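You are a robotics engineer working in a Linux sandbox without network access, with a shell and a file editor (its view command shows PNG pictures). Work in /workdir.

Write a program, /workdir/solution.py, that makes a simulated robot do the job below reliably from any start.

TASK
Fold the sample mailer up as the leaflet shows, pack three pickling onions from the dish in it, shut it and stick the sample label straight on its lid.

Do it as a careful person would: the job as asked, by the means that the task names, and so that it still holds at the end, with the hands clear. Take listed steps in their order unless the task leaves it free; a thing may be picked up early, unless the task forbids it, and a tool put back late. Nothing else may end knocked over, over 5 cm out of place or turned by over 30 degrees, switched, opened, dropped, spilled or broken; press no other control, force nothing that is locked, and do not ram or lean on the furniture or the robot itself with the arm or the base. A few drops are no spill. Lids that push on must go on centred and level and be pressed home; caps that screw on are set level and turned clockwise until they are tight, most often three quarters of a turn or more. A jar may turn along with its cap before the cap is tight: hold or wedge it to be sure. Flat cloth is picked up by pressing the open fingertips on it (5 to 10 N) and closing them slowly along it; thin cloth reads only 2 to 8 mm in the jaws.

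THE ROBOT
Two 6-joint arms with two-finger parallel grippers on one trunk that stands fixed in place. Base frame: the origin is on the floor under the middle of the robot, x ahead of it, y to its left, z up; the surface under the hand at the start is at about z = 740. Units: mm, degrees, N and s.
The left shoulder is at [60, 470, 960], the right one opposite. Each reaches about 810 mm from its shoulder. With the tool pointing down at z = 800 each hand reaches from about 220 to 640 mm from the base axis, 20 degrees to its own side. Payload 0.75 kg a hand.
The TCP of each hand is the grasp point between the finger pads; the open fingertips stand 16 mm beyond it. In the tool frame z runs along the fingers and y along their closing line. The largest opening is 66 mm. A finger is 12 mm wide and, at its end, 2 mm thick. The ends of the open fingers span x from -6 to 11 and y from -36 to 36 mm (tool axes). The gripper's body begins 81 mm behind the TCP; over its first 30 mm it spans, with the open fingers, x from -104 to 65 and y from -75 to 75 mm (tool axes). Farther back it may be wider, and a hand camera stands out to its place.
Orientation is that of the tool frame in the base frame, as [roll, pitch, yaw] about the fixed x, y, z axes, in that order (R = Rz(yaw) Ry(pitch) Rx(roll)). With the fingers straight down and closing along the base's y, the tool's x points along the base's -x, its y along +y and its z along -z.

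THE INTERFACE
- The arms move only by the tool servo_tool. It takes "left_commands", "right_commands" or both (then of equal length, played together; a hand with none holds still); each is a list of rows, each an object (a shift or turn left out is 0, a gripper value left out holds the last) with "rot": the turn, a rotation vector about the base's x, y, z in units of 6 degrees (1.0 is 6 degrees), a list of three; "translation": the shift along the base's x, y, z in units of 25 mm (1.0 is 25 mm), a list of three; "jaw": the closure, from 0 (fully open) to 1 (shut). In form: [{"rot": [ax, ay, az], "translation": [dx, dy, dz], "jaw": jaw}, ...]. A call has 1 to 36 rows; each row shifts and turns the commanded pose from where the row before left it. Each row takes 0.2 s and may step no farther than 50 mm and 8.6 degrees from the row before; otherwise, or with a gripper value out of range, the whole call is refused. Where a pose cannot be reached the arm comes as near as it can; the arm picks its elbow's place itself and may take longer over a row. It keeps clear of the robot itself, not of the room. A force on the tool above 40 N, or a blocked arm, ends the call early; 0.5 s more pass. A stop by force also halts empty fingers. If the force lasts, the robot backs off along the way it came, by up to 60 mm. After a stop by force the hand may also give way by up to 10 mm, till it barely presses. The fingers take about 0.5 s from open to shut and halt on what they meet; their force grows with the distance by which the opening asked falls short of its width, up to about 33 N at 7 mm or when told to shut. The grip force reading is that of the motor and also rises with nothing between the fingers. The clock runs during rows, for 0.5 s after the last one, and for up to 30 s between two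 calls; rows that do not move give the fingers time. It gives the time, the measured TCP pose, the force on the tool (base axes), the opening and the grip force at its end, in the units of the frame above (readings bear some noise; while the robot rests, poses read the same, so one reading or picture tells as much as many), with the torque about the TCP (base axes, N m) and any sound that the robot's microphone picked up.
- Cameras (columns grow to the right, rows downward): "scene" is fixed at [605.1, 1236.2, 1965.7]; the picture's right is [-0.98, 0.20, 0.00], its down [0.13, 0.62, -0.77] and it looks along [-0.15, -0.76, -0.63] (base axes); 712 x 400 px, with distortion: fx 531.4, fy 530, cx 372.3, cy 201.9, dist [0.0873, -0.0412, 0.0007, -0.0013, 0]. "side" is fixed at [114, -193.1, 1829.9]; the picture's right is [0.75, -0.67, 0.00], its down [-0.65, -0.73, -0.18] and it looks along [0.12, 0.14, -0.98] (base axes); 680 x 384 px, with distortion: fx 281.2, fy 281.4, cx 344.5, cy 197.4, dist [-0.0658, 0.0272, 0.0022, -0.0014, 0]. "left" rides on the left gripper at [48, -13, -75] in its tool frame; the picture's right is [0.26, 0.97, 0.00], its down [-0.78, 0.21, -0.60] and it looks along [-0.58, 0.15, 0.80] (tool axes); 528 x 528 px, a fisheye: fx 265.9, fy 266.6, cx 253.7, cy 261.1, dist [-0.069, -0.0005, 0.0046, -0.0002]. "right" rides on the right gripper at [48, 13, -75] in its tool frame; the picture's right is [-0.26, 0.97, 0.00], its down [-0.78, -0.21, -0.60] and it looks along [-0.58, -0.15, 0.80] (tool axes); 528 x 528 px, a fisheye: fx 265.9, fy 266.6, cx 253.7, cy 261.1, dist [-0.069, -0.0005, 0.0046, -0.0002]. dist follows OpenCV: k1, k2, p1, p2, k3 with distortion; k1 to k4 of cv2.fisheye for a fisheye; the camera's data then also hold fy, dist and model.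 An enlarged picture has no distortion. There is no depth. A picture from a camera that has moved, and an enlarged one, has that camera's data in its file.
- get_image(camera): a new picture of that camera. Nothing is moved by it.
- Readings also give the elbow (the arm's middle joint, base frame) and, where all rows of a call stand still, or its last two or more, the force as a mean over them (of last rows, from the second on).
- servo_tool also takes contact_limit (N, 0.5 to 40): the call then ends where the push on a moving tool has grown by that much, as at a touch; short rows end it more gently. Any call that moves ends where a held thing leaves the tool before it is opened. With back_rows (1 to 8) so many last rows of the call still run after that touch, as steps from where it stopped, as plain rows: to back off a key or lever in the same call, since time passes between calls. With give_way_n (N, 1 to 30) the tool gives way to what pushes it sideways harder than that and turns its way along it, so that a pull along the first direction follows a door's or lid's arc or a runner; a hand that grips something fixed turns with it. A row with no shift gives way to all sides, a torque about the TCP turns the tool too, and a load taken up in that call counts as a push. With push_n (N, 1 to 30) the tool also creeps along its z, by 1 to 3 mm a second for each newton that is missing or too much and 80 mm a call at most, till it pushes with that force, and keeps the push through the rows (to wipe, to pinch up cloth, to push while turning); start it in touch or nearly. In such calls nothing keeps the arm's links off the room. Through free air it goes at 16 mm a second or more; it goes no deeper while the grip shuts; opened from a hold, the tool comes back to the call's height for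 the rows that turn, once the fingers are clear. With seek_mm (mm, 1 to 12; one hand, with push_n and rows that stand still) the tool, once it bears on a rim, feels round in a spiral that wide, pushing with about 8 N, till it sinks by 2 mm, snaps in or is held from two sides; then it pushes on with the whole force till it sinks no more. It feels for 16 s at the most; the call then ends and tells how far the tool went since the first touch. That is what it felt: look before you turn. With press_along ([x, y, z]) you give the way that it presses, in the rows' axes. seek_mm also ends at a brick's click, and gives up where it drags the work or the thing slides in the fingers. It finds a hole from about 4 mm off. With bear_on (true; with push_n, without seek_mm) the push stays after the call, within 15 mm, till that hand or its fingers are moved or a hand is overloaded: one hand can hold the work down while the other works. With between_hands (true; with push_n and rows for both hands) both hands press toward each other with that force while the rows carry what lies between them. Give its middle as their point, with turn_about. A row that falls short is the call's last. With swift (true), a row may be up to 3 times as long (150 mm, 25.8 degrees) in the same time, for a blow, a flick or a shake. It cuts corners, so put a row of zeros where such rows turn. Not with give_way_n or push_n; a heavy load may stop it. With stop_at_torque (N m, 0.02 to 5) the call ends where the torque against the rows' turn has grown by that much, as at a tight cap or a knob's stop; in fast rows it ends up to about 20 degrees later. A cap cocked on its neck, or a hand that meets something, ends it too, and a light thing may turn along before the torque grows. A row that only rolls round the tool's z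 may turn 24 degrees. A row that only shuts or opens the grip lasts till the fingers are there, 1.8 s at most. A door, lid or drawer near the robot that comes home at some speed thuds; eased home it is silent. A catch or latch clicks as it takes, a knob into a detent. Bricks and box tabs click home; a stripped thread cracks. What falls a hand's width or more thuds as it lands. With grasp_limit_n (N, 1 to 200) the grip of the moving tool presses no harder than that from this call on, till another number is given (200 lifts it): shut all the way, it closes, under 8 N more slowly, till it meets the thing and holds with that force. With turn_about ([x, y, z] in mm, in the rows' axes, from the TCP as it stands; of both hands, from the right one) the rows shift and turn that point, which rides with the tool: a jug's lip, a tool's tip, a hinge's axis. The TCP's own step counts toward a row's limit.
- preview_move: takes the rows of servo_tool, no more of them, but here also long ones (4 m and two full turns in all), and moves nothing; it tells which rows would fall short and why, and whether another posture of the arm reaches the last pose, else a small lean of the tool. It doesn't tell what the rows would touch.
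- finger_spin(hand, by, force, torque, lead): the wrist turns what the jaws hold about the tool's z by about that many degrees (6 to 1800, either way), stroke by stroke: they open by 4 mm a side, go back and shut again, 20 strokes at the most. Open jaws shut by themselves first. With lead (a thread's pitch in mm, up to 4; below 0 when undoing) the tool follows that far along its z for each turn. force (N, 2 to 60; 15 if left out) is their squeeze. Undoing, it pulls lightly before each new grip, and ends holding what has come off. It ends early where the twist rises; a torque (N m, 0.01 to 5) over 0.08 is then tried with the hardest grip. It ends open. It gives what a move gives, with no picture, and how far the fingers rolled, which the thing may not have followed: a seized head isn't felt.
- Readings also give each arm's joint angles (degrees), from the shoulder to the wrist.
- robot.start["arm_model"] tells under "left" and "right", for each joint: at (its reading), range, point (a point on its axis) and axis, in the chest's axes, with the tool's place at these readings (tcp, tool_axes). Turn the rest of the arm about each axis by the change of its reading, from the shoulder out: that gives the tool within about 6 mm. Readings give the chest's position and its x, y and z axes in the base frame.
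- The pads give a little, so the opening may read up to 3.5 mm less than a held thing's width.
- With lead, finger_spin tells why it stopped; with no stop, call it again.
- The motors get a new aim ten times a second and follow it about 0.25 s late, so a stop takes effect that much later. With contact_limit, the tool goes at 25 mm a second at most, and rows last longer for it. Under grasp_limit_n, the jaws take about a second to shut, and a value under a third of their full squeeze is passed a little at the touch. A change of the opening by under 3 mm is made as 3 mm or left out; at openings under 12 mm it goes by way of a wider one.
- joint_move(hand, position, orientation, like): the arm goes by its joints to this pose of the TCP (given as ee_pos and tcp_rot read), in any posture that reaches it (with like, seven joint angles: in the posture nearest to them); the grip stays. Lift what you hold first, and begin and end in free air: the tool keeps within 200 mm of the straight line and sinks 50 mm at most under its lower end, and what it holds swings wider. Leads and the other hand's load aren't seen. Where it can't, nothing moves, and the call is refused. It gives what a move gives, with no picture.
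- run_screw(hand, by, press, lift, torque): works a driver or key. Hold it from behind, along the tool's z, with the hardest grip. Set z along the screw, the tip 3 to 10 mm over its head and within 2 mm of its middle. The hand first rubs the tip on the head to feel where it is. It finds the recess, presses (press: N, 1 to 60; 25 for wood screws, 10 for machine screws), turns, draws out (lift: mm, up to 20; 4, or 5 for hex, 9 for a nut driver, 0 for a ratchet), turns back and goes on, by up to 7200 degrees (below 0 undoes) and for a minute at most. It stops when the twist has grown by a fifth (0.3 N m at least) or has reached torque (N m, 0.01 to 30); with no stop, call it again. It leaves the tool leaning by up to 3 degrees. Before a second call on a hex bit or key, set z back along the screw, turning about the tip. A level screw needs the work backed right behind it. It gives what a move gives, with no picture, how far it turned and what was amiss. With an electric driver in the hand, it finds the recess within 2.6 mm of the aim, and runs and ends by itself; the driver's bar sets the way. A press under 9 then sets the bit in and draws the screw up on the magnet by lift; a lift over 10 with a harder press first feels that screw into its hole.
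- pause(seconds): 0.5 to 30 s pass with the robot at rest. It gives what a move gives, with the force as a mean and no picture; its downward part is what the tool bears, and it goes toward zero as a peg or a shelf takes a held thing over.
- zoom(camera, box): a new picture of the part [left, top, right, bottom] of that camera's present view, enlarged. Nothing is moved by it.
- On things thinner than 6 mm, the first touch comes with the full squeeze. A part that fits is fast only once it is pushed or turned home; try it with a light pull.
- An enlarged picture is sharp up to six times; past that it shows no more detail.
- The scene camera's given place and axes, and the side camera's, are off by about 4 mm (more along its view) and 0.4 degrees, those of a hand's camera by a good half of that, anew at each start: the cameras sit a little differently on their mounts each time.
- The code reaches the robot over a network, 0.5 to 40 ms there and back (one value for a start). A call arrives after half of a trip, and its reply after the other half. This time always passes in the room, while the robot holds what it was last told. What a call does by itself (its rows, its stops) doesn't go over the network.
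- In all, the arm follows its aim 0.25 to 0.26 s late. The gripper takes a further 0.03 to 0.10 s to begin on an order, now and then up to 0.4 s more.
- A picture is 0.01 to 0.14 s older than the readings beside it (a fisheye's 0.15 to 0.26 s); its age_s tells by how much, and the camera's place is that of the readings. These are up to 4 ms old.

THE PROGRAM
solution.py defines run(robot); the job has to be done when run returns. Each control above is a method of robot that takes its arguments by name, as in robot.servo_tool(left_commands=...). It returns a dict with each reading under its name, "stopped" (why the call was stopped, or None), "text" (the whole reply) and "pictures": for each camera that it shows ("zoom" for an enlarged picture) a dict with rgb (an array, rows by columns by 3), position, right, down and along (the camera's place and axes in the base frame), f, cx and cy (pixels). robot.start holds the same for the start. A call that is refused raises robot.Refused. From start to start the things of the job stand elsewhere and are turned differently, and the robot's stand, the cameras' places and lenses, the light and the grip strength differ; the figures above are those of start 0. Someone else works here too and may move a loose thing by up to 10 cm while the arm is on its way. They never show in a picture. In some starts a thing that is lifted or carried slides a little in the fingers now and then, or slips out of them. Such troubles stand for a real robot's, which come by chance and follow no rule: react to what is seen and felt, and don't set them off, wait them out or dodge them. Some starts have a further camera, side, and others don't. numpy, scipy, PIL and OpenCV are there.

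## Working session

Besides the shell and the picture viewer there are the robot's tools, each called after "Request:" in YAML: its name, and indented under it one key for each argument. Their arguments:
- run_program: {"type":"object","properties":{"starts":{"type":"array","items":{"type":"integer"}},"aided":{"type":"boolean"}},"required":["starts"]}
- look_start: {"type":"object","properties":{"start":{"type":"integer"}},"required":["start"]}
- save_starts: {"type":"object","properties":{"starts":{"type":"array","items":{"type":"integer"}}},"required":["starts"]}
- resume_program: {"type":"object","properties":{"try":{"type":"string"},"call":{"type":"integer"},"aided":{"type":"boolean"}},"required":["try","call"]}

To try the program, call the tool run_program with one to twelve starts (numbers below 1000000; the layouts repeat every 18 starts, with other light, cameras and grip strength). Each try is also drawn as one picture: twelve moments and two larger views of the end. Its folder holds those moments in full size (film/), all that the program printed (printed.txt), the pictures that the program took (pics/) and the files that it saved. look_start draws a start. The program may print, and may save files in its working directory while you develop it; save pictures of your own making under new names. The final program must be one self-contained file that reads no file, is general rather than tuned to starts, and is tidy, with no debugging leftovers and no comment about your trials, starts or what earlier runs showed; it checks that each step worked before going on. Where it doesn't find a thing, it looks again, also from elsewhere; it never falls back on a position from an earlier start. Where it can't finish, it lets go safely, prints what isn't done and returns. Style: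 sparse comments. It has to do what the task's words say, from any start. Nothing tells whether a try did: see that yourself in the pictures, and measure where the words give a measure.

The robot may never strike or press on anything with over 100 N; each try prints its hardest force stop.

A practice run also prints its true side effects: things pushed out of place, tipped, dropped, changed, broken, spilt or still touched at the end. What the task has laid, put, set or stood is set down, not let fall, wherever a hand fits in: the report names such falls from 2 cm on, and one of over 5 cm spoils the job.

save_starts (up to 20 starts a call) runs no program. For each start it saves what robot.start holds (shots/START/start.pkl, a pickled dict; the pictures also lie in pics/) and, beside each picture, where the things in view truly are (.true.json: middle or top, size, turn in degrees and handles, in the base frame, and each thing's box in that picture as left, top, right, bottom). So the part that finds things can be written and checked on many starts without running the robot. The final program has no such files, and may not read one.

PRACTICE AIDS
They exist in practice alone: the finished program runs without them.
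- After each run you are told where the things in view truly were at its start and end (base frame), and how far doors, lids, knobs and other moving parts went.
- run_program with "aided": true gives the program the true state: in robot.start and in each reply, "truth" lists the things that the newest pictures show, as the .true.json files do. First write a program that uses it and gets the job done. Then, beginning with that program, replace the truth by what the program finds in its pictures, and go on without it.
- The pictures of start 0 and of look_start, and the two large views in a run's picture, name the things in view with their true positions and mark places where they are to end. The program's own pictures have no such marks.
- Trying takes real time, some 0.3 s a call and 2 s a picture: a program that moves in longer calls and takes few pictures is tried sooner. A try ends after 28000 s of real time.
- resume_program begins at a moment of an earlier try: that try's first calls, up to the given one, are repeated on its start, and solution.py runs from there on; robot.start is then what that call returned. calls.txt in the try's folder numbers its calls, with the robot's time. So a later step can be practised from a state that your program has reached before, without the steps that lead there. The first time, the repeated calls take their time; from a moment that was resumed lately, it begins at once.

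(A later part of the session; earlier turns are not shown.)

```bash
cd /workdir && wc -l src/*.py && cat src/i_pack.py
```

```text
   81 src/a_head.py
   68 src/b_cam.py
   91 src/c_model.py
  254 src/d_fit.py
   81 src/d_things.py
  223 src/e_arm.py
  118 src/f_rig.py
  307 src/g_job.py
  342 src/h_fold.py
  218 src/i_pack.py
   93 src/j_label.py
  197 src/k_run.py
 2073 total

# Flaps of the lid: a point on the crease, the way out, the hand's tilt, its start behind the lid, its push, its last opening.
TUCK = (vec(5, 109.8), vec(0, 1), 30, -20, 2.5, 22)
WING = (vec(87.3, 60), vec(1, 0), 60, -34, 1.2, 0)


class Packer(Folder):
    """The onions and the lid."""

    def onions(self, shots):
        """The onions in view: those outside the mailer, and (in its frame) those in it."""
        found = [(p, apply(inv(self.mailer.T), p)) for p in find_onions(shots, self.mailer)]
        return [p for p, q in found if np.any(np.abs(q[:2]) > (100, 60))], [q for _, q in found if np.all(np.abs(q[:2]) < (85, 50))]

    def find_dish(self, least):
        """Looks for loose onions, from further places while fewer than that many show. The dish lies along their row."""
        rig, hand = self.rig, self.hand(-1)
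        for at in ((330, 330, 950), (420, 280, 960), (300, 420, 940), (330, 120, 980)):
            self.go(-1, pose(aim(-Z, -X), at), 0)
            loose = self.onions([rig.shot(name) for name in (hand.name, *rig.fixed)])[0]
            if len(loose) >= least:
                break
        if len(loose) >= 3:
            middle = np.mean(loose[:3], 0)
            self.row = np.linalg.svd(loose[:3] - middle)[2][0]
            dish = pose(np.column_stack([self.row, np.cross(Z, self.row), Z]), (*middle[:2], TABLE))
            self.around["dish"] = apply(dish, box_points((-122, -47, 0), (122, 47, 18), 10))
        self.around["onions"] = np.reshape([p + box_points((-18, -18, -18), (18, 18, 22)) for p in loose], (-1, 3))
        log("onions", loose)
        return loose

    def grasp_pose(self, middle):
        """A hand over an onion, pitched as it will be in the mailer, with its camera on a side that the arm allows."""
        for side in (-1, 1):
            hand = self.hand(side)
            for across in (self.row, np.cross(Z, self.row)):
                for camera in sorted((np.cross(Z, across), np.cross(across, Z)), key=lambda d: d @ vec(1, side, 0)):
                    T = pose(aim(camera * sin(20) - Z * cos(20), camera), middle + 4 * Z)
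                    with suppress(OutOfReach):
                        if min(hand.posture(shifted(T, up * Z))[4] for up in (0, 90)) > 15 and clearance(T, 0, BOUNDS) > 5:
                            return side, T
        raise OutOfReach("an onion lies out of reach")

    def pick(self, middle):
        """Takes up an onion, following it if it has been moved. Tells which hand has it, and from where."""
        rig = self.rig
        for _ in range(3):
            side, T = self.grasp_pose(middle)
            hand = self.hand(side)
            self.go(side, shifted(T, 75 * Z), 0.1, 100)
            near = self.onions([rig.shot(hand.name)])[0]
            if not near:
                raise Moved("an onion has been moved")
            middle, last = min(near, key=lambda p: np.linalg.norm(p - middle)), middle
            log("onion", last, middle, [t['centre'] for t in rig.robot.get_image(camera=hand.name).get('truth', []) if t['name'] == 'pickling onion'])
            if np.linalg.norm(middle - last) < 20:
                break
        T = shifted(T, middle - last)
        rig.fly({hand: [shifted(T, -40 * T[:3, 2])]}, within=1.5)
        rig.move({hand: [T]}, speed=10)
        rig.move({hand: [(T, 1)] * 8}, grasp_limit_n=8)
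        log("grip", hand.width, rig.reply['left_grasp_force'], (hand.T - T)[:3, 3])
        rig.move({hand: [shifted(T, 80 * Z)]}, speed=16)
        if not self.has_onion(side):
            raise Failed("an onion was missed")
        return side, T

    def has_onion(self, side):
        return 28 < self.hand(side).width < 56

    def set_down(self, side, T):
        rig, hand = self.rig, self.hand(side)
        rig.fly({hand: [shifted(T, 12 * Z)]}, speed=12, within=2)
        rig.move({hand: [T]}, speed=4)
        rep(self, 'set %s' % (hand.T - T)[:3, 3])
        rig.move({hand: [(hand.aimed, 1 - min(hand.width + 11, 66) / 66)] * 4}, grasp_limit_n=200)
        rig.move({hand: [shifted(T, 85 * Z)]}, speed=12)

    def put(self, side, u, v):
        """Sets the onion in a hand on the mailer's floor."""
        for _ in range(3):
            back = turn(X, np.interp(v, (-22, 20), (8, 24))) @ lean(-side * u / 4.5)
            T = self.tool(side, vec(side * u, v, 29) - 16 * back, back, Y)
            self.go(side, shifted(T, 85 * Z), 1, 105)
            if self.look() < 6:
                break
        if not self.has_onion(side):
            raise Failed("an onion slipped")
        self.set_down(side, T)

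    def count(self, expected):
        """Looks into the mailer, from further places while fewer onions show than are expected."""
        shots = []
        for u, tilt in ((15, 10), (50, 5), (-25, 20)):
            self.go(-1, self.tool(-1, vec(u, -20, 120), turn(X, 25) @ lean(tilt), Y), 0, 130)
            shots.append(self.rig.shot("left"))
            self.packed = self.onions(shots)[1]
            log("packed", self.packed)
            if len(self.packed) >= expected:
                break

    def on_lid(self, side, u, s, n, tilt, gap, finger=False):
        """Jaws across the lid; s runs up from its hinge and n out of its inner face. finger: the tip on that side is meant."""
        F = panel_frames(self.mailer.angles)["lid"]
        back, camera = F[:3, :3] @ vec(sin(tilt), cos(tilt), 0), F[:3, :3] @ vec(-cos(tilt), sin(tilt), 0)
        return self.tool(side, apply(F, (u, 121.4 + s, n)), back, camera, F[:3, 2] if finger else None, gap), 1 - gap / 66

    def over_wing(self, side):
        """Open jaws on either side of a wing: clear of it, and at the lid."""
        n = 27 * sin(self.angle("wing" + suffix(side)))
        return self.on_lid(side, 170, 100, n, 75, 66), self.on_lid(side, 56, 72, n, 75, 66)

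    def hold_lid(self, side):
        hand, (clear, near) = self.hand(side), self.over_wing(side)
        self.go(side, *clear)
        self.confirm()
        self.rig.fly({hand: [near]}, speed=15, within=1.5)
        self.rig.move({hand: [self.on_lid(side, 56, 72, 0, 75, 0)] * 4}, grasp_limit_n=200)

    def flap_path(self, side, flap, further=0):
        """One finger sweeps a flap of the lid round to its inner face while the other passes behind the lid."""
        hinge, out, tilt, behind, force, _ = flap
        steps = ((60, behind - 2, 0), (38, behind, 0), (41, 10, 1), (37, 32, 1), (26 + further / 3, 42 + further, 0.8),
                 (8 + further / 3, 46 + further, 0.4), (-14 + further / 3, 42 + further / 2, 0), (-30, 31, 0))
        return [(*self.on_lid(side, *hinge + d * out, n, tilt, 66, True), self.along(side, -force * push * Y)) for d, n, push in steps]

    def crease_flap(self, side, flap, further):
        """Tells if it ends with the flap squeezed toward the lid. further allows for the mailer giving way to a stiff crease."""
        rig, hand, holder, path = self.rig, self.hand(side), self.hand(-side), self.flap_path(side, flap, further)
        hinge, out, tilt, _, _, gap = flap
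        self.go(side, *path[0][:2])
        rig.fly({hand: [path[1]]}, speed=15)
        for T, jaw, push in path[2:]:
            self.work({hand: [(T, jaw, push)], holder: [(holder.aimed, None, -push)]}, speed=6)
            rep(self, 'swept %s %s' % tuple(self.mailer.T[:3, :3].T @ (h.T - h.aimed)[:3, 3] for h in rig.hands), 'wingL', 'wingR', 'tuck', 'lid')
            if np.linalg.norm(difference(hand.T, hand.aimed)[:3]) > 16:
                away = [(*self.on_lid(side, *hinge + d * out, 30, tilt, 66, True), np.zeros(3)) for d in (20, 75)]
                self.work({hand: away, holder: [(holder.aimed, None, np.zeros(3))]}, speed=8)
                log("JAM")
                return False
        steps = (-2, 52), (2, 38), (gap / 2 + 2, gap + 12), *[(gap / 2, gap)] * 4
        self.work({hand: [self.on_lid(side, *hinge - 36 * out, n, tilt, g) for n, g in steps]}, speed=4, grasp_limit_n=15)
        rep(self, 'squeezed %.1f' % hand.width, 'wingL', 'wingR', 'tuck', 'lid', 'back')
        return True

    def leave_flap(self, side, flap):
        hand, (hinge, out, tilt, *_) = self.hand(side), flap
        back = [step[:2] for step in self.flap_path(side, flap)[:3:-1]] + [self.on_lid(side, *hinge + 75 * out, 36, tilt, 66, True)]
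        self.rig.move({hand: [(hand.aimed, 0)] * 2 + back}, speed=8, grasp_limit_n=200)
        rep(self, 'left', 'wingL', 'wingR', 'tuck', 'lid', 'back')

    def fold_wing(self, side):
        """Ends with the wing pinched flat on the lid, which the jaws feel as two layers of card."""
        name = "wing" + suffix(side)
        for _ in range(3):
            if self.crease_flap(side, WING, 8 if self.angle(name) < 12 else 0):
                if 4.5 < self.hand(side).width < 12:
                    return self.expect(**{name: 170})
                self.leave_flap(side, WING)
            self.look(**{name: (-40, 110)})
        raise Failed("a wing of the lid won't fold")

    def crease_lid(self):
        """One hand holds the lid while the other folds the tuck flap and its own wing; then they swap."""
        side = 1 if self.angle("wingL") < max(45, self.angle("wingR")) else -1
        self.hold_lid(-side)
        for further in (9, 14, 3):
            if self.angle("tuck") > 60:
                break
            if self.crease_flap(side, TUCK, further):
                self.leave_flap(side, TUCK)
                self.expect(tuck=78)
            self.look(tuck=(0, 110))
        if self.angle("tuck") < 55:
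            raise Failed("the tuck flap won't fold")
        self.fold_wing(side)
        clear, near = self.over_wing(-side)
        self.rig.move({self.hand(-side): [near] * 3 + [clear]}, speed=12)
        self.fold_wing(-side)
        self.expect(wingR=95, wingL=95)
        self.leave_flap(-side, WING)
        self.leave_flap(side, WING)

    def corner_pose(self, lid, tuck, s, r=28):
        """One fingertip on the lid, s from its hinge, and the other on the tuck flap."""
        frames = panel_frames({**self.mailer.angles, "lid": lid, "tuck": tuck})
        rear, front = apply(frames["lid"], (15, 121.4 + s, -2)), apply(frames["tuck"], (15, 231.2 + r, -2))
        gap = np.linalg.norm(rear - front)
        back = np.cross(X, rear - front) / gap * cos(20) + X * sin(20)
        return self.tool(1, (rear + front) / 2, back, X), 1 - gap / 66

    def shut(self):
        """Pinches the tuck flap in toward the lid, swings both down till the flap is behind the front wall, and presses the lid home."""
        rig, hand, lid = self.rig, self.hand(1), self.angle("lid")
        N = ('lid', 'tuck', 'back', 'front', 'wingL', 'wingR')

        def on_top(a, pitch, gap):
            at = apply(panel_frames({**self.mailer.angles, "lid": a})["lid"], (15, 205, -2))
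            return self.tool(1, at, turn(X, pitch) @ lean(20), X, Y, gap), 1 - gap / 66

        steps = [(a, self.corner_pose(a, t, s)) for a, t, s in
                 ((lid, 120, 96), (15, 120, 94), (30, 120, 91), (45, 120, 88), (56, 120, 86), (66, 118, 84)) if lid <= a < 67]
        steps += [(p[0], on_top(*p)) for p in ((68, 30, 44), (72, 20, 60), (82, 10, 66), (91, 5, 66), (95, 5, 66)) if p[0] >= min(lid, 82)]
        T, jaw = steps[0][1]
        out = self.along(1, turn(X, lid) @ Z if lid < 67 else Z)
        self.go(1, shifted(T, 60 * out), min(jaw, 1 - 56 / 66), 200)
        self.confirm()
        rig.fly({hand: [shifted(T, 30 * out)]}, within=1.5)
        self.work({hand: [shifted(T, 15 * out), (T, min(jaw, 1 - 44 / 66))]}, speed=5)
        rep(self, 'down', *N)
        for a, step in steps:
            self.work({hand: [step] * 2}, speed=4, spin=4)
            rep(self, 'arc %d %s' % (a, self.mailer.T[:3, :3].T @ (hand.T - hand.aimed)[:3, 3]), *N)
            if np.linalg.norm(difference(hand.T, hand.aimed)[:3]) > 25:
                raise Failed("the lid is blocked")
            self.expect(lid=min(a, 90))
        self.rise([hand], 190)
        self.expect(tuck=90)
```

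```bash
cd /workdir && cat src/g_job.py src/k_run.py
```

```text
BOUNDS = np.vstack([box_points((110, -560, 805), (175, 560, 850)), box_points((620, -200, 740), (640, 200, 950))])

# For each stage: the mailer's x, the y within the arms' reach, and the room (from v, to v, width) to its left and right.
ROOM = {
    "back": (295, (-65, 55), [(-65, 65, 242)], [(-65, 65, 250), (100, 300, 305)]),
    "front": (380, (-65, 50), [(-65, 65, 242)], [(-160, -40, 297), (-50, 150, 280)]),
    "earsL": (380, (-70, 50), [(-150, 100, 250)], [(-65, 65, 245)]),
    "earsR": (380, (-65, 50), [(-65, 65, 242)], [(-120, 100, 292)]),
    "sideL": (380, (-70, 35), [(-65, 65, 260)], [(-65, 65, 245)]),
    "sideR": (385, (0, 90), [(-65, 65, 160)], [(-65, 65, 330)]),
    "box": (372, (-42, -26), [], []),
    "shut": (380, (-44, -24), [], []),
}


def lean(degrees, heading=0.0):
    """The way from the fingertips to the wrist: tilted from upright toward u, turned by heading toward v."""
    return vec(sin(degrees) * cos(heading), sin(degrees) * sin(heading), cos(degrees))


def facing(degrees, heading, roll):
    """The camera's side of a leaning hand: toward the robot at no heading and roll, upward at a roll of 90."""
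    level = vec(sin(heading), -cos(heading), 0)
    return level * cos(roll) + np.cross(level, lean(degrees, heading)) * sin(roll)


class Bench:
    """Moves given in the mailer's frame. side is 1 for the right hand and -1 for the left, which mirrors u."""

    def __init__(self, rig, mailer):
        self.rig, self.mailer, self.around, self.slack, self.fast = rig, mailer, {}, 1.0, set()

    def hand(self, side):
        return self.rig.right if side > 0 else self.rig.left

    def along(self, side, v):
        return self.mailer.T[:3, :3] @ (vec(side, 1, 1) * v)

    def tool(self, side, at, back, camera=-Y, finger=None, gap=66.0):
        """Tool pose with the shut fingertips at a point, or the tip of the finger that lies toward `finger`."""
        R = aim(-self.along(side, back), self.along(side, camera))
        tip = vec(2, 0, 16)
        if finger is not None:
            tip[1] = np.sign(R[:, 1] @ self.along(side, finger)) * (gap / 2 + 0.5)
        return pose(R, apply(self.mailer.T, vec(side, 1, 1) * at) - R @ tip)

    def above(self, T, height):
        return shifted(T, (0, 0, max(0.0, TABLE + height - T[2, 3])))

    def rise(self, hands, height):
        paths = {h: [(self.above(h.aimed, height), None, np.zeros(3))] for h in hands if h.aimed[2, 3] < TABLE + height - 2}
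        if paths:
            self.rig.fly(paths)

    def things(self, hand):
        """Points on all that a hand has to keep clear of."""
        frames, other = self.mailer.frames(), self.hand(hand.side)
        card = [apply(F, np.vstack([P, EDGE_AT[EDGE_PANEL == k][::2]])) for k, (F, P) in enumerate(zip(frames, PANEL_GRID))]
        gripper = [apply(other.T, box_points(*box)) for box in hull(other.jaw)]
        return np.vstack(card + gripper + [BOUNDS] + list(self.around.values()))

    def cross(self, hand, T, jaw):
        self.rig.swing(hand, hand.route(hand.posture(T), jaw, self.things(hand)), jaw)

    def park(self, *sides, height=100):
        """Takes hands to their own sides of the mailer, from where their cameras see it."""
        self.rise([self.hand(side) for side in sides], height)
        for side in sides:
            mirror = vec(1, -side, 1)
            at = vec(np.clip(self.mailer.place[0] + 20, 385, 420), np.clip(220 - side * self.mailer.place[1], 140, 300), TABLE + 154)
            self.cross(self.hand(side), pose(aim(-lean(50, 90) * mirror, facing(50, 90, 115) * mirror), at * mirror), self.hand(side).jaw)

    def travel(self, goals, height=60, within=1.5):
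        """Each hand rises, crosses over at that height or more, and comes down to its (pose, jaw)."""
        self.rise(goals, height)
        for hand, (T, jaw) in goals.items():
            self.cross(hand, self.above(T, height), jaw)
        self.rig.fly({h: [T] for h, (T, _) in goals.items()}, within=within)

    def go(self, side, T, jaw, height=60):
        self.travel({self.hand(side): (T, jaw)}, height)

    def work(self, paths, **options):
        """A move against the card that must not jam."""
        if stopped := self.rig.move(paths, **options):
            raise Failed(f"a hand jammed on the card: {stopped}")

    def expect(self, **angles):
        self.mailer.angles.update(angles)

    def fasten(self, *names):
        """These creases are now held square, and need not be looked for any more."""
        self.expect(**dict.fromkeys(names, 89.5))
        self.fast.update(names)

    def angle(self, *names):
        return min(self.mailer.angles[name] for name in names)

    def views(self):
        rig, frames = self.rig, self.mailer.frames()
        points = np.vstack([apply(F, P[::4]) for F, P in zip(frames, PANEL_GRID) if len(P)])
        return rig.close_ups(points, 70) + [rig.shot(hand.name) for hand in rig.hands]

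    def look(self, **ranges):
        """Finds the mailer anew, with the named creases anywhere in their ranges. Tells how far it has moved."""
        before, shots = self.mailer, self.views()
        ranges = {name: ends for name, ends in ranges.items() if name not in self.fast}
        free = {name: 3.0 for name, angle in before.angles.items() if abs(angle) > 0.5 and name not in self.fast}
        free.update({name: 8.0 for name in ranges})

        def fitted(guess):
            for shot in shots:
                shot.place()
            return fit(guess, shots, (8, 8, 4), free, (16, 9, 5, 3, 3))

        found = fitted(before)
        elsewhere = search(before, shots, 120, np.arange(-30, 31, 10))
        if np.abs((elsewhere.place - found.place) * (1, 1, 3)).max() > 14:
            found = max([(agreement(m, shots), k, m) for k, m in enumerate(fitted(g) for g in (elsewhere, before))])[2]
        for name, (low, high) in ranges.items():
            guesses = [Mailer(*found.place, {**found.angles, name: a}) for a in np.arange(low, high + 1, 7.0)]
            guess = max(guesses + [found], key=lambda m: agreement(m, shots, 4) + 8 * (m is found))
            if abs(guess.angles[name] - found.angles[name]) > 7:
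                found = fitted(guess)
        self.mailer = found
        looked(self, shots, ranges)
        return np.abs((found.place - before.place) * (1, 1, 2)).max()

    def confirm(self):
        """A last look before a hand takes hold of the loose mailer."""
        if self.look() > 12:
            raise Moved("the mailer has been moved")

    def touch(self, goals, force, gap=6):
        """Lowers each hand from over its pose till it presses on what lies there. Tells how much higher that is."""
        rig = self.rig
        rig.move({h: [shifted(T, (0, 0, gap))] * 2 for h, T in goals.items()}, speed=6)
        heights = {h: [h.T[2, 3] - T[2, 3]] for h, T in goals.items()}
        for h in goals:
            h.command = shifted(h.command, (0, 0, np.clip(heights[h][0] - gap, -6, 3)))
        moving = list(goals)
        for height in [*np.arange(gap - 4.5, 2, -4), *np.arange(1.5, -14, -2)]:
            rig.move({h: [shifted(goals[h], (0, 0, height))] for h in moving}, speed=4)
            for h in moving:
                heights[h].append(h.T[2, 3] - goals[h][2, 3])
            moving = [h for h in moving if heights[h][-1] < height + 2.6 or heights[h][-2] > heights[h][-1] + 0.7]
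            if not moving:
                break
        else:
            raise Failed("a hand felt no surface under it")
        for h, T in goals.items():
            log("   touch", h.name, np.array(heights[h]), "xy", (h.T - T)[:2, 3], h.force)
        sunk = self.press({h: shifted(T, (0, 0, heights[h][-1])) for h, T in goals.items()}, force)
        return [heights[h][-1] - sunk[h] for h in goals]

    def press(self, goals, force):
        """Pushes down with that force, short of the robot's force stop, following what gives. Tells how far it gave."""
        sunk, pressing, push = dict.fromkeys(goals, 0.0), list(goals), min(force, 10)
        for _ in range(8):
            self.rig.move({h: [(shifted(goals[h], -sunk[h] * Z), None, -push * Z)] for h in pressing})
            gave = {h: goals[h][2, 3] - sunk[h] - h.T[2, 3] for h in pressing}
            log("   touch press", push, [(h.force, round(gave[h], 1)) for h in pressing])
            pressing = [h for h in pressing if (push < force or gave[h] > 1.5) and np.linalg.norm(h.force) < 24]
            if not pressing:
                break
            for h in pressing:
                sunk[h] += max(gave[h] - 0.8, 0)
            push = min(force, push + 4)
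        return sunk

    def land(self, goals, force, gap=6):
        """A touch at table level, which also corrects the hands' height."""
        for hand, height in zip(goals, self.touch(goals, force, gap)):
            hand.local[2] -= height

    def hold(self, side, at, back, camera=-Y, height=60, force=18, gap=6):
        """Presses the card on the table with one hand's shut fingertips."""
        hand, T = self.hand(side), self.tool(side, vec(*at, CARD + 1), back, camera)
        self.go(side, shifted(T, (0, 0, gap + 16)), 1, height)
        if gap < 10:
            self.confirm()
        self.land({hand: T}, force, gap)

    def lift_off(self, *sides):
        hands = [self.hand(side) for side in sides]
        self.rig.move({h: [(shifted(h.aimed, (0, 0, 15)), None, np.zeros(3))] for h in hands}, speed=8)

    def drag(self, place, point):
        """Slides the card to a place under both hands' fingertips."""
        def tools():
            R = self.mailer.T[:3, :3].T
            return {self.hand(s): self.tool(s, vec(*point), R @ lean(25, -90 * s) * (s, 1, 1), R @ -X * (s, 1, 1)) for s in (1, -1)}

        self.travel({h: (shifted(T, (0, 0, 22)), 1) for h, T in tools().items()})
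        self.confirm()
        self.land(tools(), 9)
        first, paths = self.mailer.place, {h: [] for h in self.rig.hands}
        last = tools()
        for t in np.linspace(0.2, 1, 5):
            self.mailer.place = first + (place - first) * t * 1.2
            for h, T in tools().items():
                paths[h].append((T, None, -9 * Z + 3 * unit(T[:3, 3] - last[h][:3, 3] + 1e-6)))
            last = tools()
        self.mailer.place = place
        self.rig.move(paths, speed=16, spin=5)
        self.lift_off(1, -1)

    def lane(self, stage):
        """The place for a stage between the dish and the feeder, and how far off it the mailer may be."""
        x, reach, left, right = ROOM[stage]

        def free(name, side, bands):
            P = self.around[name]
            return min([(side * P[(P[:, 0] > x + a) & (P[:, 0] < x + b), 1]).min(initial=900) - width for a, b, width in bands], default=900)

        low, high = np.clip([-free("feeder", -1, right), free("dish", 1, left)], *reach)
        y = (low + high) / 2 if low < high else 0.75 * low + 0.25 * high
        return vec(x, y, -90), vec(8, max(5, (high - low) / 2), 4)

    def bring(self, stage, slack=1):
        """Slides the mailer to where there is room for a stage."""
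        for tried in range(6):
            place, within = self.lane(stage)
            log("bring", stage, place, within)
            if np.all(np.abs(self.mailer.place - place) <= within * (slack * self.slack + 0.2 * tried)):
                return
            if self.angle("lid") > 80:
                self.drag(place, (60, 0, 68))
            elif self.clicked:
                side = 1 if 1 in self.clicked and self.mailer.place[1] < -45 else -1
                self.carry(side, place)
                self.let_go(side)
            else:
                self.drag(place, (112, 88, 4) if self.angle("back") < 10 else (150, -5, 4))
            self.park(1, -1, height=70)
            self.look()
        raise Failed("the mailer won't slide to where it can be worked on")

    def scoop(self, side, hinge, out, length, angle, force, camera=-Y, height=60):
        """Bends a flat flap up: one fingertip bears on its edge and carries it by friction. Tells if it held."""
        rig, hand, out = self.rig, self.hand(side), vec(*out, 0)
        back = out * sin(8) + Z * cos(8)

        def at(r, a, rise=0.0):
            return self.tool(side, vec(*hinge, 0.3 + rise) + r * (out * cos(a) + Z * sin(a)), back, camera, out)

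        def push(a):
            return self.along(side, -0.85 * force * (out * cos(a) + Z * sin(a)))

        self.go(side, at(length + 5, 0, 22), 0, height)
        self.land({hand: at(length + 5, 0)}, 4)
        rig.move({hand: [(at(length, 0), None, push(0) - 4 * Z)]}, speed=3)
        where(self,hand,'edge',at(length,0))
        rig.move({hand: [(hand.aimed, 1, push(0) - down * Z) for down in np.repeat((3, 2, 1, 0), 3)]}, grasp_limit_n=force)
        where(self,hand,'seat',at(length,0))
        rig.move({hand: [(at(length, a), None, push(a)) for a in (6, 12, 18, 24, 30)]}, speed=3)
        lifted = hand.width
        rig.wait(1.2)
        held = hand.width > max(30, lifted - 7)
        where(self,hand,'top %d %s'%(lifted,held),at(length,30))
        angle = angle if held else 30
        if angle > 30:
            rig.move({hand: [(at(length, a), None, 0.55 * push(a)) for a in np.linspace(30, angle, 5)]}, speed=3, grasp_limit_n=0.55 * force)
            where(self,hand,'top')
        rig.move({hand: [(at(length + 6, angle), 0, np.zeros(3)), at(length + 16, angle)]}, speed=4, grasp_limit_n=200)
        return held


def calibrate(rig):
    """Finds the flat blank and, by viewing it from many sides, the errors of the arms and the cameras."""
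    def stand(at, z=-Z, x=-X):
        rig.fly({h: [pose(aim(vec(1, h.side, 1) * z, vec(1, h.side, 1) * x), vec(1, h.side, 1) * at)] for h in rig.hands})
        return [rig.shot(h.name) for h in rig.hands]

    def overview():
        return rig.close_ups(np.mgrid[150:601:450, -300:301:600, TABLE:TABLE + 1].reshape(3, -1).T, 0)

    wide = stand((330, 350, 960)) + [rig.shot(name) for name in rig.fixed]
    for shot in wide:
        shot.source.white = shot.table_colour()
    after = overview()
    for _ in range(3):
        shots = list(before := after)
        for at, z, x in (((330, 130, 900), (0, 0, -1), (-1, 0, 0)), ((330, 130, 860), (0, -0.2, -1), (0, 1, 0)),
                         ((330, 130, 840), (0, -0.6, -1), (1, 0.8, 0)), ((330, 130, 860), (0, -0.2, -1), (0, 1, 0)),
                         ((300, 130, 860), (-0.3, -0.5, -1), (-1, 0, 0)), ((300, 130, 860), (0.4, 0, -1), (-1, -1, 0))):
            shots += stand(at, z, x)
        stand((330, 350, 960))
        after = overview()
        changed = sum(np.sum((a.card > 0.8) & (b.clear > 0.8)) for a, b in zip(before, after)) / sum(a.card.sum() for a in before)
        log("changed %.4f" % changed)
        if changed < 0.01:
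            break
    mailer = search(Mailer(300, 0, -90), shots, 180, np.arange(-180, 180, 10))
    spreads = {source: source.spread for source in rig.sources.values()}
    for reaches in ((40, 30, 20, 10, 5, 3), (6, 3, 3)):
        for source, spread in spreads.items():
            source.spread = spread
        for shot in shots:
            shot.place()
        mailer = fit(mailer, shots, (15, 15, 6), reaches=reaches, learn=True)
    log('calib', mailer.place, mailer.support, mailer.cost, FRESH.get('at'), rig.left.errors, rig.right.errors)
    if mailer.support < 300:
        raise Failed("the flat mailer is not to be seen")
    return mailer


EAR = 82


class Job(Labeller):
    """The steps in their order, each repeated till it is seen to have worked."""

    def __init__(self, rig, mailer):
        super().__init__(rig, mailer)
        self.row, self.packed, self.label, self.smooth = X, [], None, False

    def back_off(self):
        """Both hands let go and draw back along their fingers till these are clear of the card."""
        card = self.mailer.points()
        for hand in self.rig.hands:
            jaw, T = max(0, 1 - (hand.width + 16) / 66), hand.T
            ways = [shifted(T, 10 * Z - far * T[:3, 2]) for far in (30, 50, 70, 90, 110)]
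            with suppress(OutOfReach):
                self.rig.move({hand: [(T, jaw, np.zeros(3))] * 3}, grasp_limit_n=200)
                for way in ways:
                    self.rig.move({hand: [way]}, speed=10)
                    if clearance(way, jaw, card) > 12:
                        break

    def withdraw(self, trouble=None, **ranges):
        """Takes both hands clear; after a mishap they first back off and look."""
        for _ in range(3):
            try:
                if trouble:
                    self.back_off()
                    self.look(**ranges)
                elif pushing := [-hand.side for hand in self.rig.hands if hand.push.any()]:
                    self.lift_off(*pushing)
                return self.park(1, -1)
            except Failed as error:
                trouble = error
                log("TROUBLE in withdraw", error, trace())
        raise trouble

    def attempt(self, step, done, enough=None, tries=3, **ranges):
        """Runs a step and looks, with the creases that it works on anywhere in their ranges."""
        moved = 0
        while tries and not done():
            trouble = None
            mark(self, step)
            try:
                step()
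            except Failed as error:
                trouble = error
                log("TROUBLE", error, trace())
            self.withdraw(trouble, **ranges)
            self.look(**ranges)
            self.slack = 0.3 if isinstance(trouble, OutOfReach) else 1.0
            moved += isinstance(trouble, Moved)
            tries -= not isinstance(trouble, Moved) or moved > 3
        if not (enough or done)():
            raise Failed(trouble or "it did not hold")

    def survey(self):
        if len(self.find_dish(3)) < 3:
            raise Failed("three onions are not to be seen")
        self.find_label()
        self.park(1, -1)
        self.look()

    def raise_back(self):
        self.bring("back")
        if self.angle("back") < 30:
            self.lift_back()
        self.pin_strip()
        self.crease_back(False)

    def raise_front(self):
        self.bring("front")
        if self.angle("front") < 40:
            self.lift_front()
        else:
            self.pin_base()
            self.straddle_front()
        self.crease_front()

    def square_back(self):
        self.bring("front")
        self.pin_strip()
        self.crease_back(True)

    def ears(self, side):
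        self.bring("ears" + suffix(side))
        self.steady(-side)
        for end, name in ((-1, "frontear"), (1, "backear")):
            if (angle := self.angle(name + suffix(side))) < EAR:
                self.ear(side, end, 3 if angle < 50 else 5)

    def side_wall(self, side):
        if side < 0:
            self.bring("sideL", 1 if self.angle("outerL") < 15 else 5)
            self.steady(1)
        else:
            self.carry(-1, self.lane("sideR")[0])
            self.rig.move({self.hand(-1): [(self.hand(-1).aimed, 1, -14 * Z)] * 2}, grasp_limit_n=200)
            self.look()
        if self.angle("outer" + suffix(side)) < 15:
            self.loosen(side)
        if side < 0:
            self.right_up()
        self.roll(side)
        if side > 0:
            self.park(1)
            self.slide(-1, self.lane("box")[0])
            self.let_go(-1)

    def fold(self):
        at_least = lambda least, *names: lambda: self.angle(*names) >= least
        self.attempt(self.raise_back, at_least(52, "back"), back=(0, 90), backearL=(-30, 0), backearR=(-30, 0))
        self.attempt(self.raise_front, at_least(85, "front"), at_least(78, "front"), 4,
                     front=(0, 100), back=(30, 90), frontearL=(-40, 0), frontearR=(-40, 10))
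        self.attempt(self.square_back, at_least(85, "back"), at_least(78, "back"),
                     back=(40, 100), backearL=(-40, 0), backearR=(-40, 0), wingR=(-5, 10))
        walls = {"front": (60, 95), "back": (60, 95)}
        for side in (-1, 1):
            names = [end + "ear" + suffix(side) for end in ("front", "back")]
            self.attempt(partial(self.ears, side), at_least(EAR, *names), at_least(74, *names), **walls, **dict.fromkeys(names, (0, 100)))
        for side in (-1, 1):
            outer, top, inner = (name + suffix(side) for name in ("outer", "top", "inner"))
            self.attempt(partial(self.side_wall, side), lambda: side in self.clicked and self.angle(outer) > 72, tries=4,
                         **walls, **{outer: (0, 95), inner: (0, 110), top: (0, 90)})
            self.fasten(*walls, outer, top, inner, "frontear" + suffix(side), "backear" + suffix(side))

    def pack_one(self):
        self.bring("box")
        loose = self.find_dish(3 - len(self.packed))
        if loose:
            u, v = max(((-46, 20), (46, 20), (0, -8), (0, 20), (-46, -18), (46, -18)),
                       key=lambda spot: min([np.linalg.norm(p[:2] - spot) for p in self.packed] + [54]))
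            side, origin = self.pick(min(loose, key=lambda p: p[1]))
            try:
                self.put(side, u, v)
            except Failed:
                if self.has_onion(side):
                    self.go(side, shifted(origin, 80 * Z), 1, 105)
                    self.set_down(side, origin)
                raise
        self.count(len(self.packed) + 1)

    def pack(self):
        self.attempt(self.pack_one, lambda: len(self.packed) >= 3, tries=7)

    def fold_flaps(self):
        self.bring("box")
        self.crease_lid()

    def lower_lid(self):
        self.bring("shut", 1.5)
        self.shut()

    def close(self):
        flaps = ("wingL", "wingR", "tuck")
        self.attempt(self.fold_flaps, lambda: self.angle(*flaps) > 50, lid=(-10, 40), **dict.fromkeys(flaps, (-30, 110)))
        self.attempt(self.lower_lid, lambda: self.angle("lid") > 85, lambda: self.angle("lid") > 80, lid=(0, 95))
        self.fasten("lid", *flaps)

    def place_label(self):
        self.bring("shut", 1.5)
        self.take_label()
        self.lay_label()
        self.park(1, -1, height=120)
        self.look()
        self.label = self.label_on_lid()

    def press_label(self):
        self.bring("shut", 1.5)
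        self.smooth_label(*self.label[:2])
        self.smooth = True

    def stick(self):
        self.attempt(self.place_label, lambda: self.label is not None, tries=4)
        self.attempt(self.press_label, lambda: self.smooth)


def run(robot):
    rig = Rig(robot)
    job, todo = Job(rig, None), ["folding the mailer", "packing the onions", "shutting the lid", "sticking on the label"]
    begin(job)
    try:
        job.mailer = calibrate(rig)
        job.survey()
        for stage in (job.fold, job.pack, job.close, job.stick):
            stage()
            todo.pop(0)
    except (Failed, robot.Refused) as error:
        log("GAVE UP", error, trace())
        print(f"Not done: {', '.join(todo)} ({error}).")
        with suppress(Failed, robot.Refused):
            if job.mailer:
                job.withdraw(error)
    finish(job)
```

```bash
cd /workdir && for s in 118 119; do echo "=== $s"; awk '/lower_lid/{f=1} f' runs/125_start$s/log.txt | grep -v "touch\|^saved" | cut -c1-220 | head -40; done
```

```text
=== 118
== 13 lower_lid
bring shut [380. -34. -90.] [ 8. 10.  4.]
look52 confirm [376 -31 -91] err [-2.2  0.   0.5] sup 545
down l-1 t113 b90 f90 w94 w104 at [378, -31, -91] 
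arc 0 [-1.1 -0.3 -0.5] l6 t115 b90 f90 w94 w103 at [389, -32, -90] 
arc 15 [-0.4  3.4  4.1] l12 t115 b91 f90 w94 w103 at [389, -32, -90] 
arc 30 [0.8 6.4 6.5] l24 t115 b91 f90 w94 w103 at [383, -32, -91] 
arc 45 [-1.   3.9  8.2] l40 t112 b91 f90 w94 w103 at [383, -31, -91] 
arc 56 [-3.6 -1.   3.1] l55 t108 b91 f90 w94 w103 at [384, -29, -91] 
arc 66 [-4.8  3.1 11.5] l58 t105 b91 f90 w94 w103 at [385, -29, -91] 
arc 68 [-3.3  2.7  5.1] l64 t85 b91 f90 w94 w103 at [386, -30, -91] 
arc 72 [-2.4  3.5  4.6] l68 t75 b91 f90 w94 w103 at [383, -31, -91] 
arc 82 [-1.8  3.1  2.7] l79 t75 b91 f90 w94 w103 at [382, -32, -91] 
arc 91 [-2.3  3.1  5.5] l86 t59 b91 f91 w94 w103 at [382, -32, -91] 
arc 95 [-3.6  4.5 10.3] l86 t52 b91 f91 w94 w103 at [383, -31, -91] 
look53 attempt [374 -33 -92] err [-2.8  0.9  0. ] sup 455 lid=51/48~0
== 14 lower_lid
bring shut [380. -34. -90.] [ 8. 10.  4.]
look54 confirm [375 -34 -92] err [-2.1  0.4  0. ] sup 492 tuck=90/60
down l52 t86 b91 f91 w94 w103 at [394, -31, -90] 
arc 50 [-2.7 -1.3  0.6] l54 t82 b91 f91 w94 w103 at [395, -31, -89] 
arc 56 [-2.8 -0.5  2.3] l62 t76 b91 f91 w94 w103 at [404, -30, -87] 
arc 66 [-1.3  0.3  2.3] l69 t76 b91 f91 w94 w103 at [404, -30, -87] 
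arc 68 [-0.1  0.6  3.2] l70 t75 b91 f91 w94 w103 at [407, -30, -87] 
arc 72 [-1.1 -0.4  3.1] l65 t75 b91 f91 w94 w103 at [412, -29, -87] 
arc 82 [-1.8 -1.3 -0.5] l69 t76 b91 f91 w94 w103 at [415, -29, -87] 
arc 91 [-1.4 -1.1  0.3] l72 t80 b91 f91 w94 w101 at [416, -29, -87] 
arc 95 [-2.7  0.4  0.8] l74 t83 b91 f91 w94 w101 at [416, -29, -87] 
look55 attempt [414 -29 -86] err [-2.   0.3 -0.4] sup 516 lid=49/48~0
== 15 lower_lid
bring shut [380. -34. -90.] [ 8. 10.  4.]
look56 confirm [415 -28 -87] err [-2.2  0.6  0.3] sup 345 tuck=90/78
look57 bring [441 -31 -94] err [-2.7  1.2 -0.3] sup 526 tuck=83/76
bring shut [380. -34. -90.] [ 8. 10.  4.]
look58 confirm [442 -31 -95] err [-3.2  1.6 -0.5] sup 397
look59 bring [ 469  -42 -100] err [-1.6 -0.2  0.1] sup 675
bring shut [380. -34. -90.] [ 8. 10.  4.]
look60 confirm [478 -77 -93] err [-2.9  0.3 -0.3] sup 321
TROUBLE the mailer has been moved lower_lid>bring>carry>confirm
look61 withdraw [481 -78 -94] err [-3.2 -0.   0.2] sup 366 lid=42/41~0
=== 119
== 14 lower_lid
bring shut [380. -34. -90.] [ 8. 10.  4.]
look61 confirm [384 -34 -88] err [-2.3  2.6  0.2] sup 689
down l-1 t112 b90 f89 w91 w104 at [386, -36, -88] 
arc 0 [-0.9 -1.1  0.8] l2 t115 b90 f89 w91 w103 at [390, -36, -88] 
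arc 15 [1.4 2.  2.9] l12 t115 b91 f90 w91 w103 at [390, -38, -88] 
arc 30 [2.1 5.5 7.5] l24 t114 b91 f90 w91 w103 at [390, -38, -88] 
arc 45 [0.1 3.4 8.3] l39 t114 b91 f90 w91 w103 at [390, -36, -89] 
arc 56 [-2.4 -1.9  2.7] l55 t110 b91 f90 w91 w103 at [391, -34, -89] 
arc 66 [-3.8  2.5 10.7] l58 t106 b91 f90 w91 w103 at [393, -32, -89] 
arc 68 [-1.4  0.7  6. ] l63 t85 b91 f90 w91 w103 at [393, -34, -88] 
arc 72 [-1.4  1.   3.5] l68 t76 b91 f90 w91 w103 at [390, -36, -89] 
arc 82 [-1.1  2.1  2.6] l79 t76 b91 f90 w91 w103 at [390, -36, -89] 
arc 91 [-1.8  2.3  5.5] l86 t58 b91 f91 w91 w103 at [390, -36, -89] 
arc 95 [-3.8  4.6 10.5] l86 t53 b91 f91 w91 w103 at [392, -34, -89] 
look62 attempt [383 -37 -89] err [-3.4  1.4  0.4] sup 567 lid=50/nan~0
== 15 lower_lid
bring shut [380. -34. -90.] [ 8. 10.  4.]
look63 confirm [384 -36 -89] err [-2.4  1.7  0.5] sup 587 tuck=90/60
down l52 t85 b91 f91 w91 w103 at [403, -36, -86] 
arc 49 [-2.  -0.7  0.9] l52 t83 b91 f91 w91 w103 at [405, -35, -86] 
arc 56 [-1.1 -1.8  1.5] l59 t79 b91 f91 w91 w103 at [414, -34, -84] 
arc 66 [-0.3 -0.4  1.7] l66 t79 b91 f91 w91 w103 at [416, -34, -83] 
arc 68 [-0.7 -0.2  1.9] l63 t79 b91 f91 w91 w103 at [420, -33, -83] 
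arc 72 [-0.4 -0.1  3.2] l60 t78 b91 f91 w91 w103 at [425, -32, -82] 
arc 82 [-0.1 -1.2  0.6] l64 t80 b91 f91 w91 w103 at [427, -32, -82] 
arc 91 [-0.5 -1.3  1.3] l67 t82 b91 f91 w91 w103 at [427, -32, -82] 
arc 95 [-1.8  0.6  2.7] l68 t85 b91 f91 w91 w103 at [427, -32, -82] 
look64 attempt [425 -30 -82] err [-1.9  1.6  0.2] sup 607 lid=49/nan~0
== 16 lower_lid
bring shut [380. -34. -90.] [ 8. 10.  4.]
look65 confirm [430 -72 -72] err [-2.3  1.5  0.3] sup 302 tuck=90/76
TROUBLE the mailer has been moved lower_lid>bring>carry>confirm
look66 withdraw [431 -72 -72] err [-2.5  1.1  1.1] sup 347 lid=46/45~0 tuck=90/76
look67 attempt [432 -72 -72] err [-0.8  1.4  1.4] sup 453 lid=45/nan~0 tuck=89/76
== 17 lower_lid
bring shut [380. -34. -90.] [ 8. 10.  4.]
look68 confirm [430 -34 -79] err [-2.1  2.2  0.5] sup 602 tuck=89/76
TROUBLE the mailer has been moved lower_lid>bring>carry>confirm
look69 withdraw [433 -31 -79] err [-2.5  2.2  0.8] sup 656 lid=41/40~0 tuck=88/76
```

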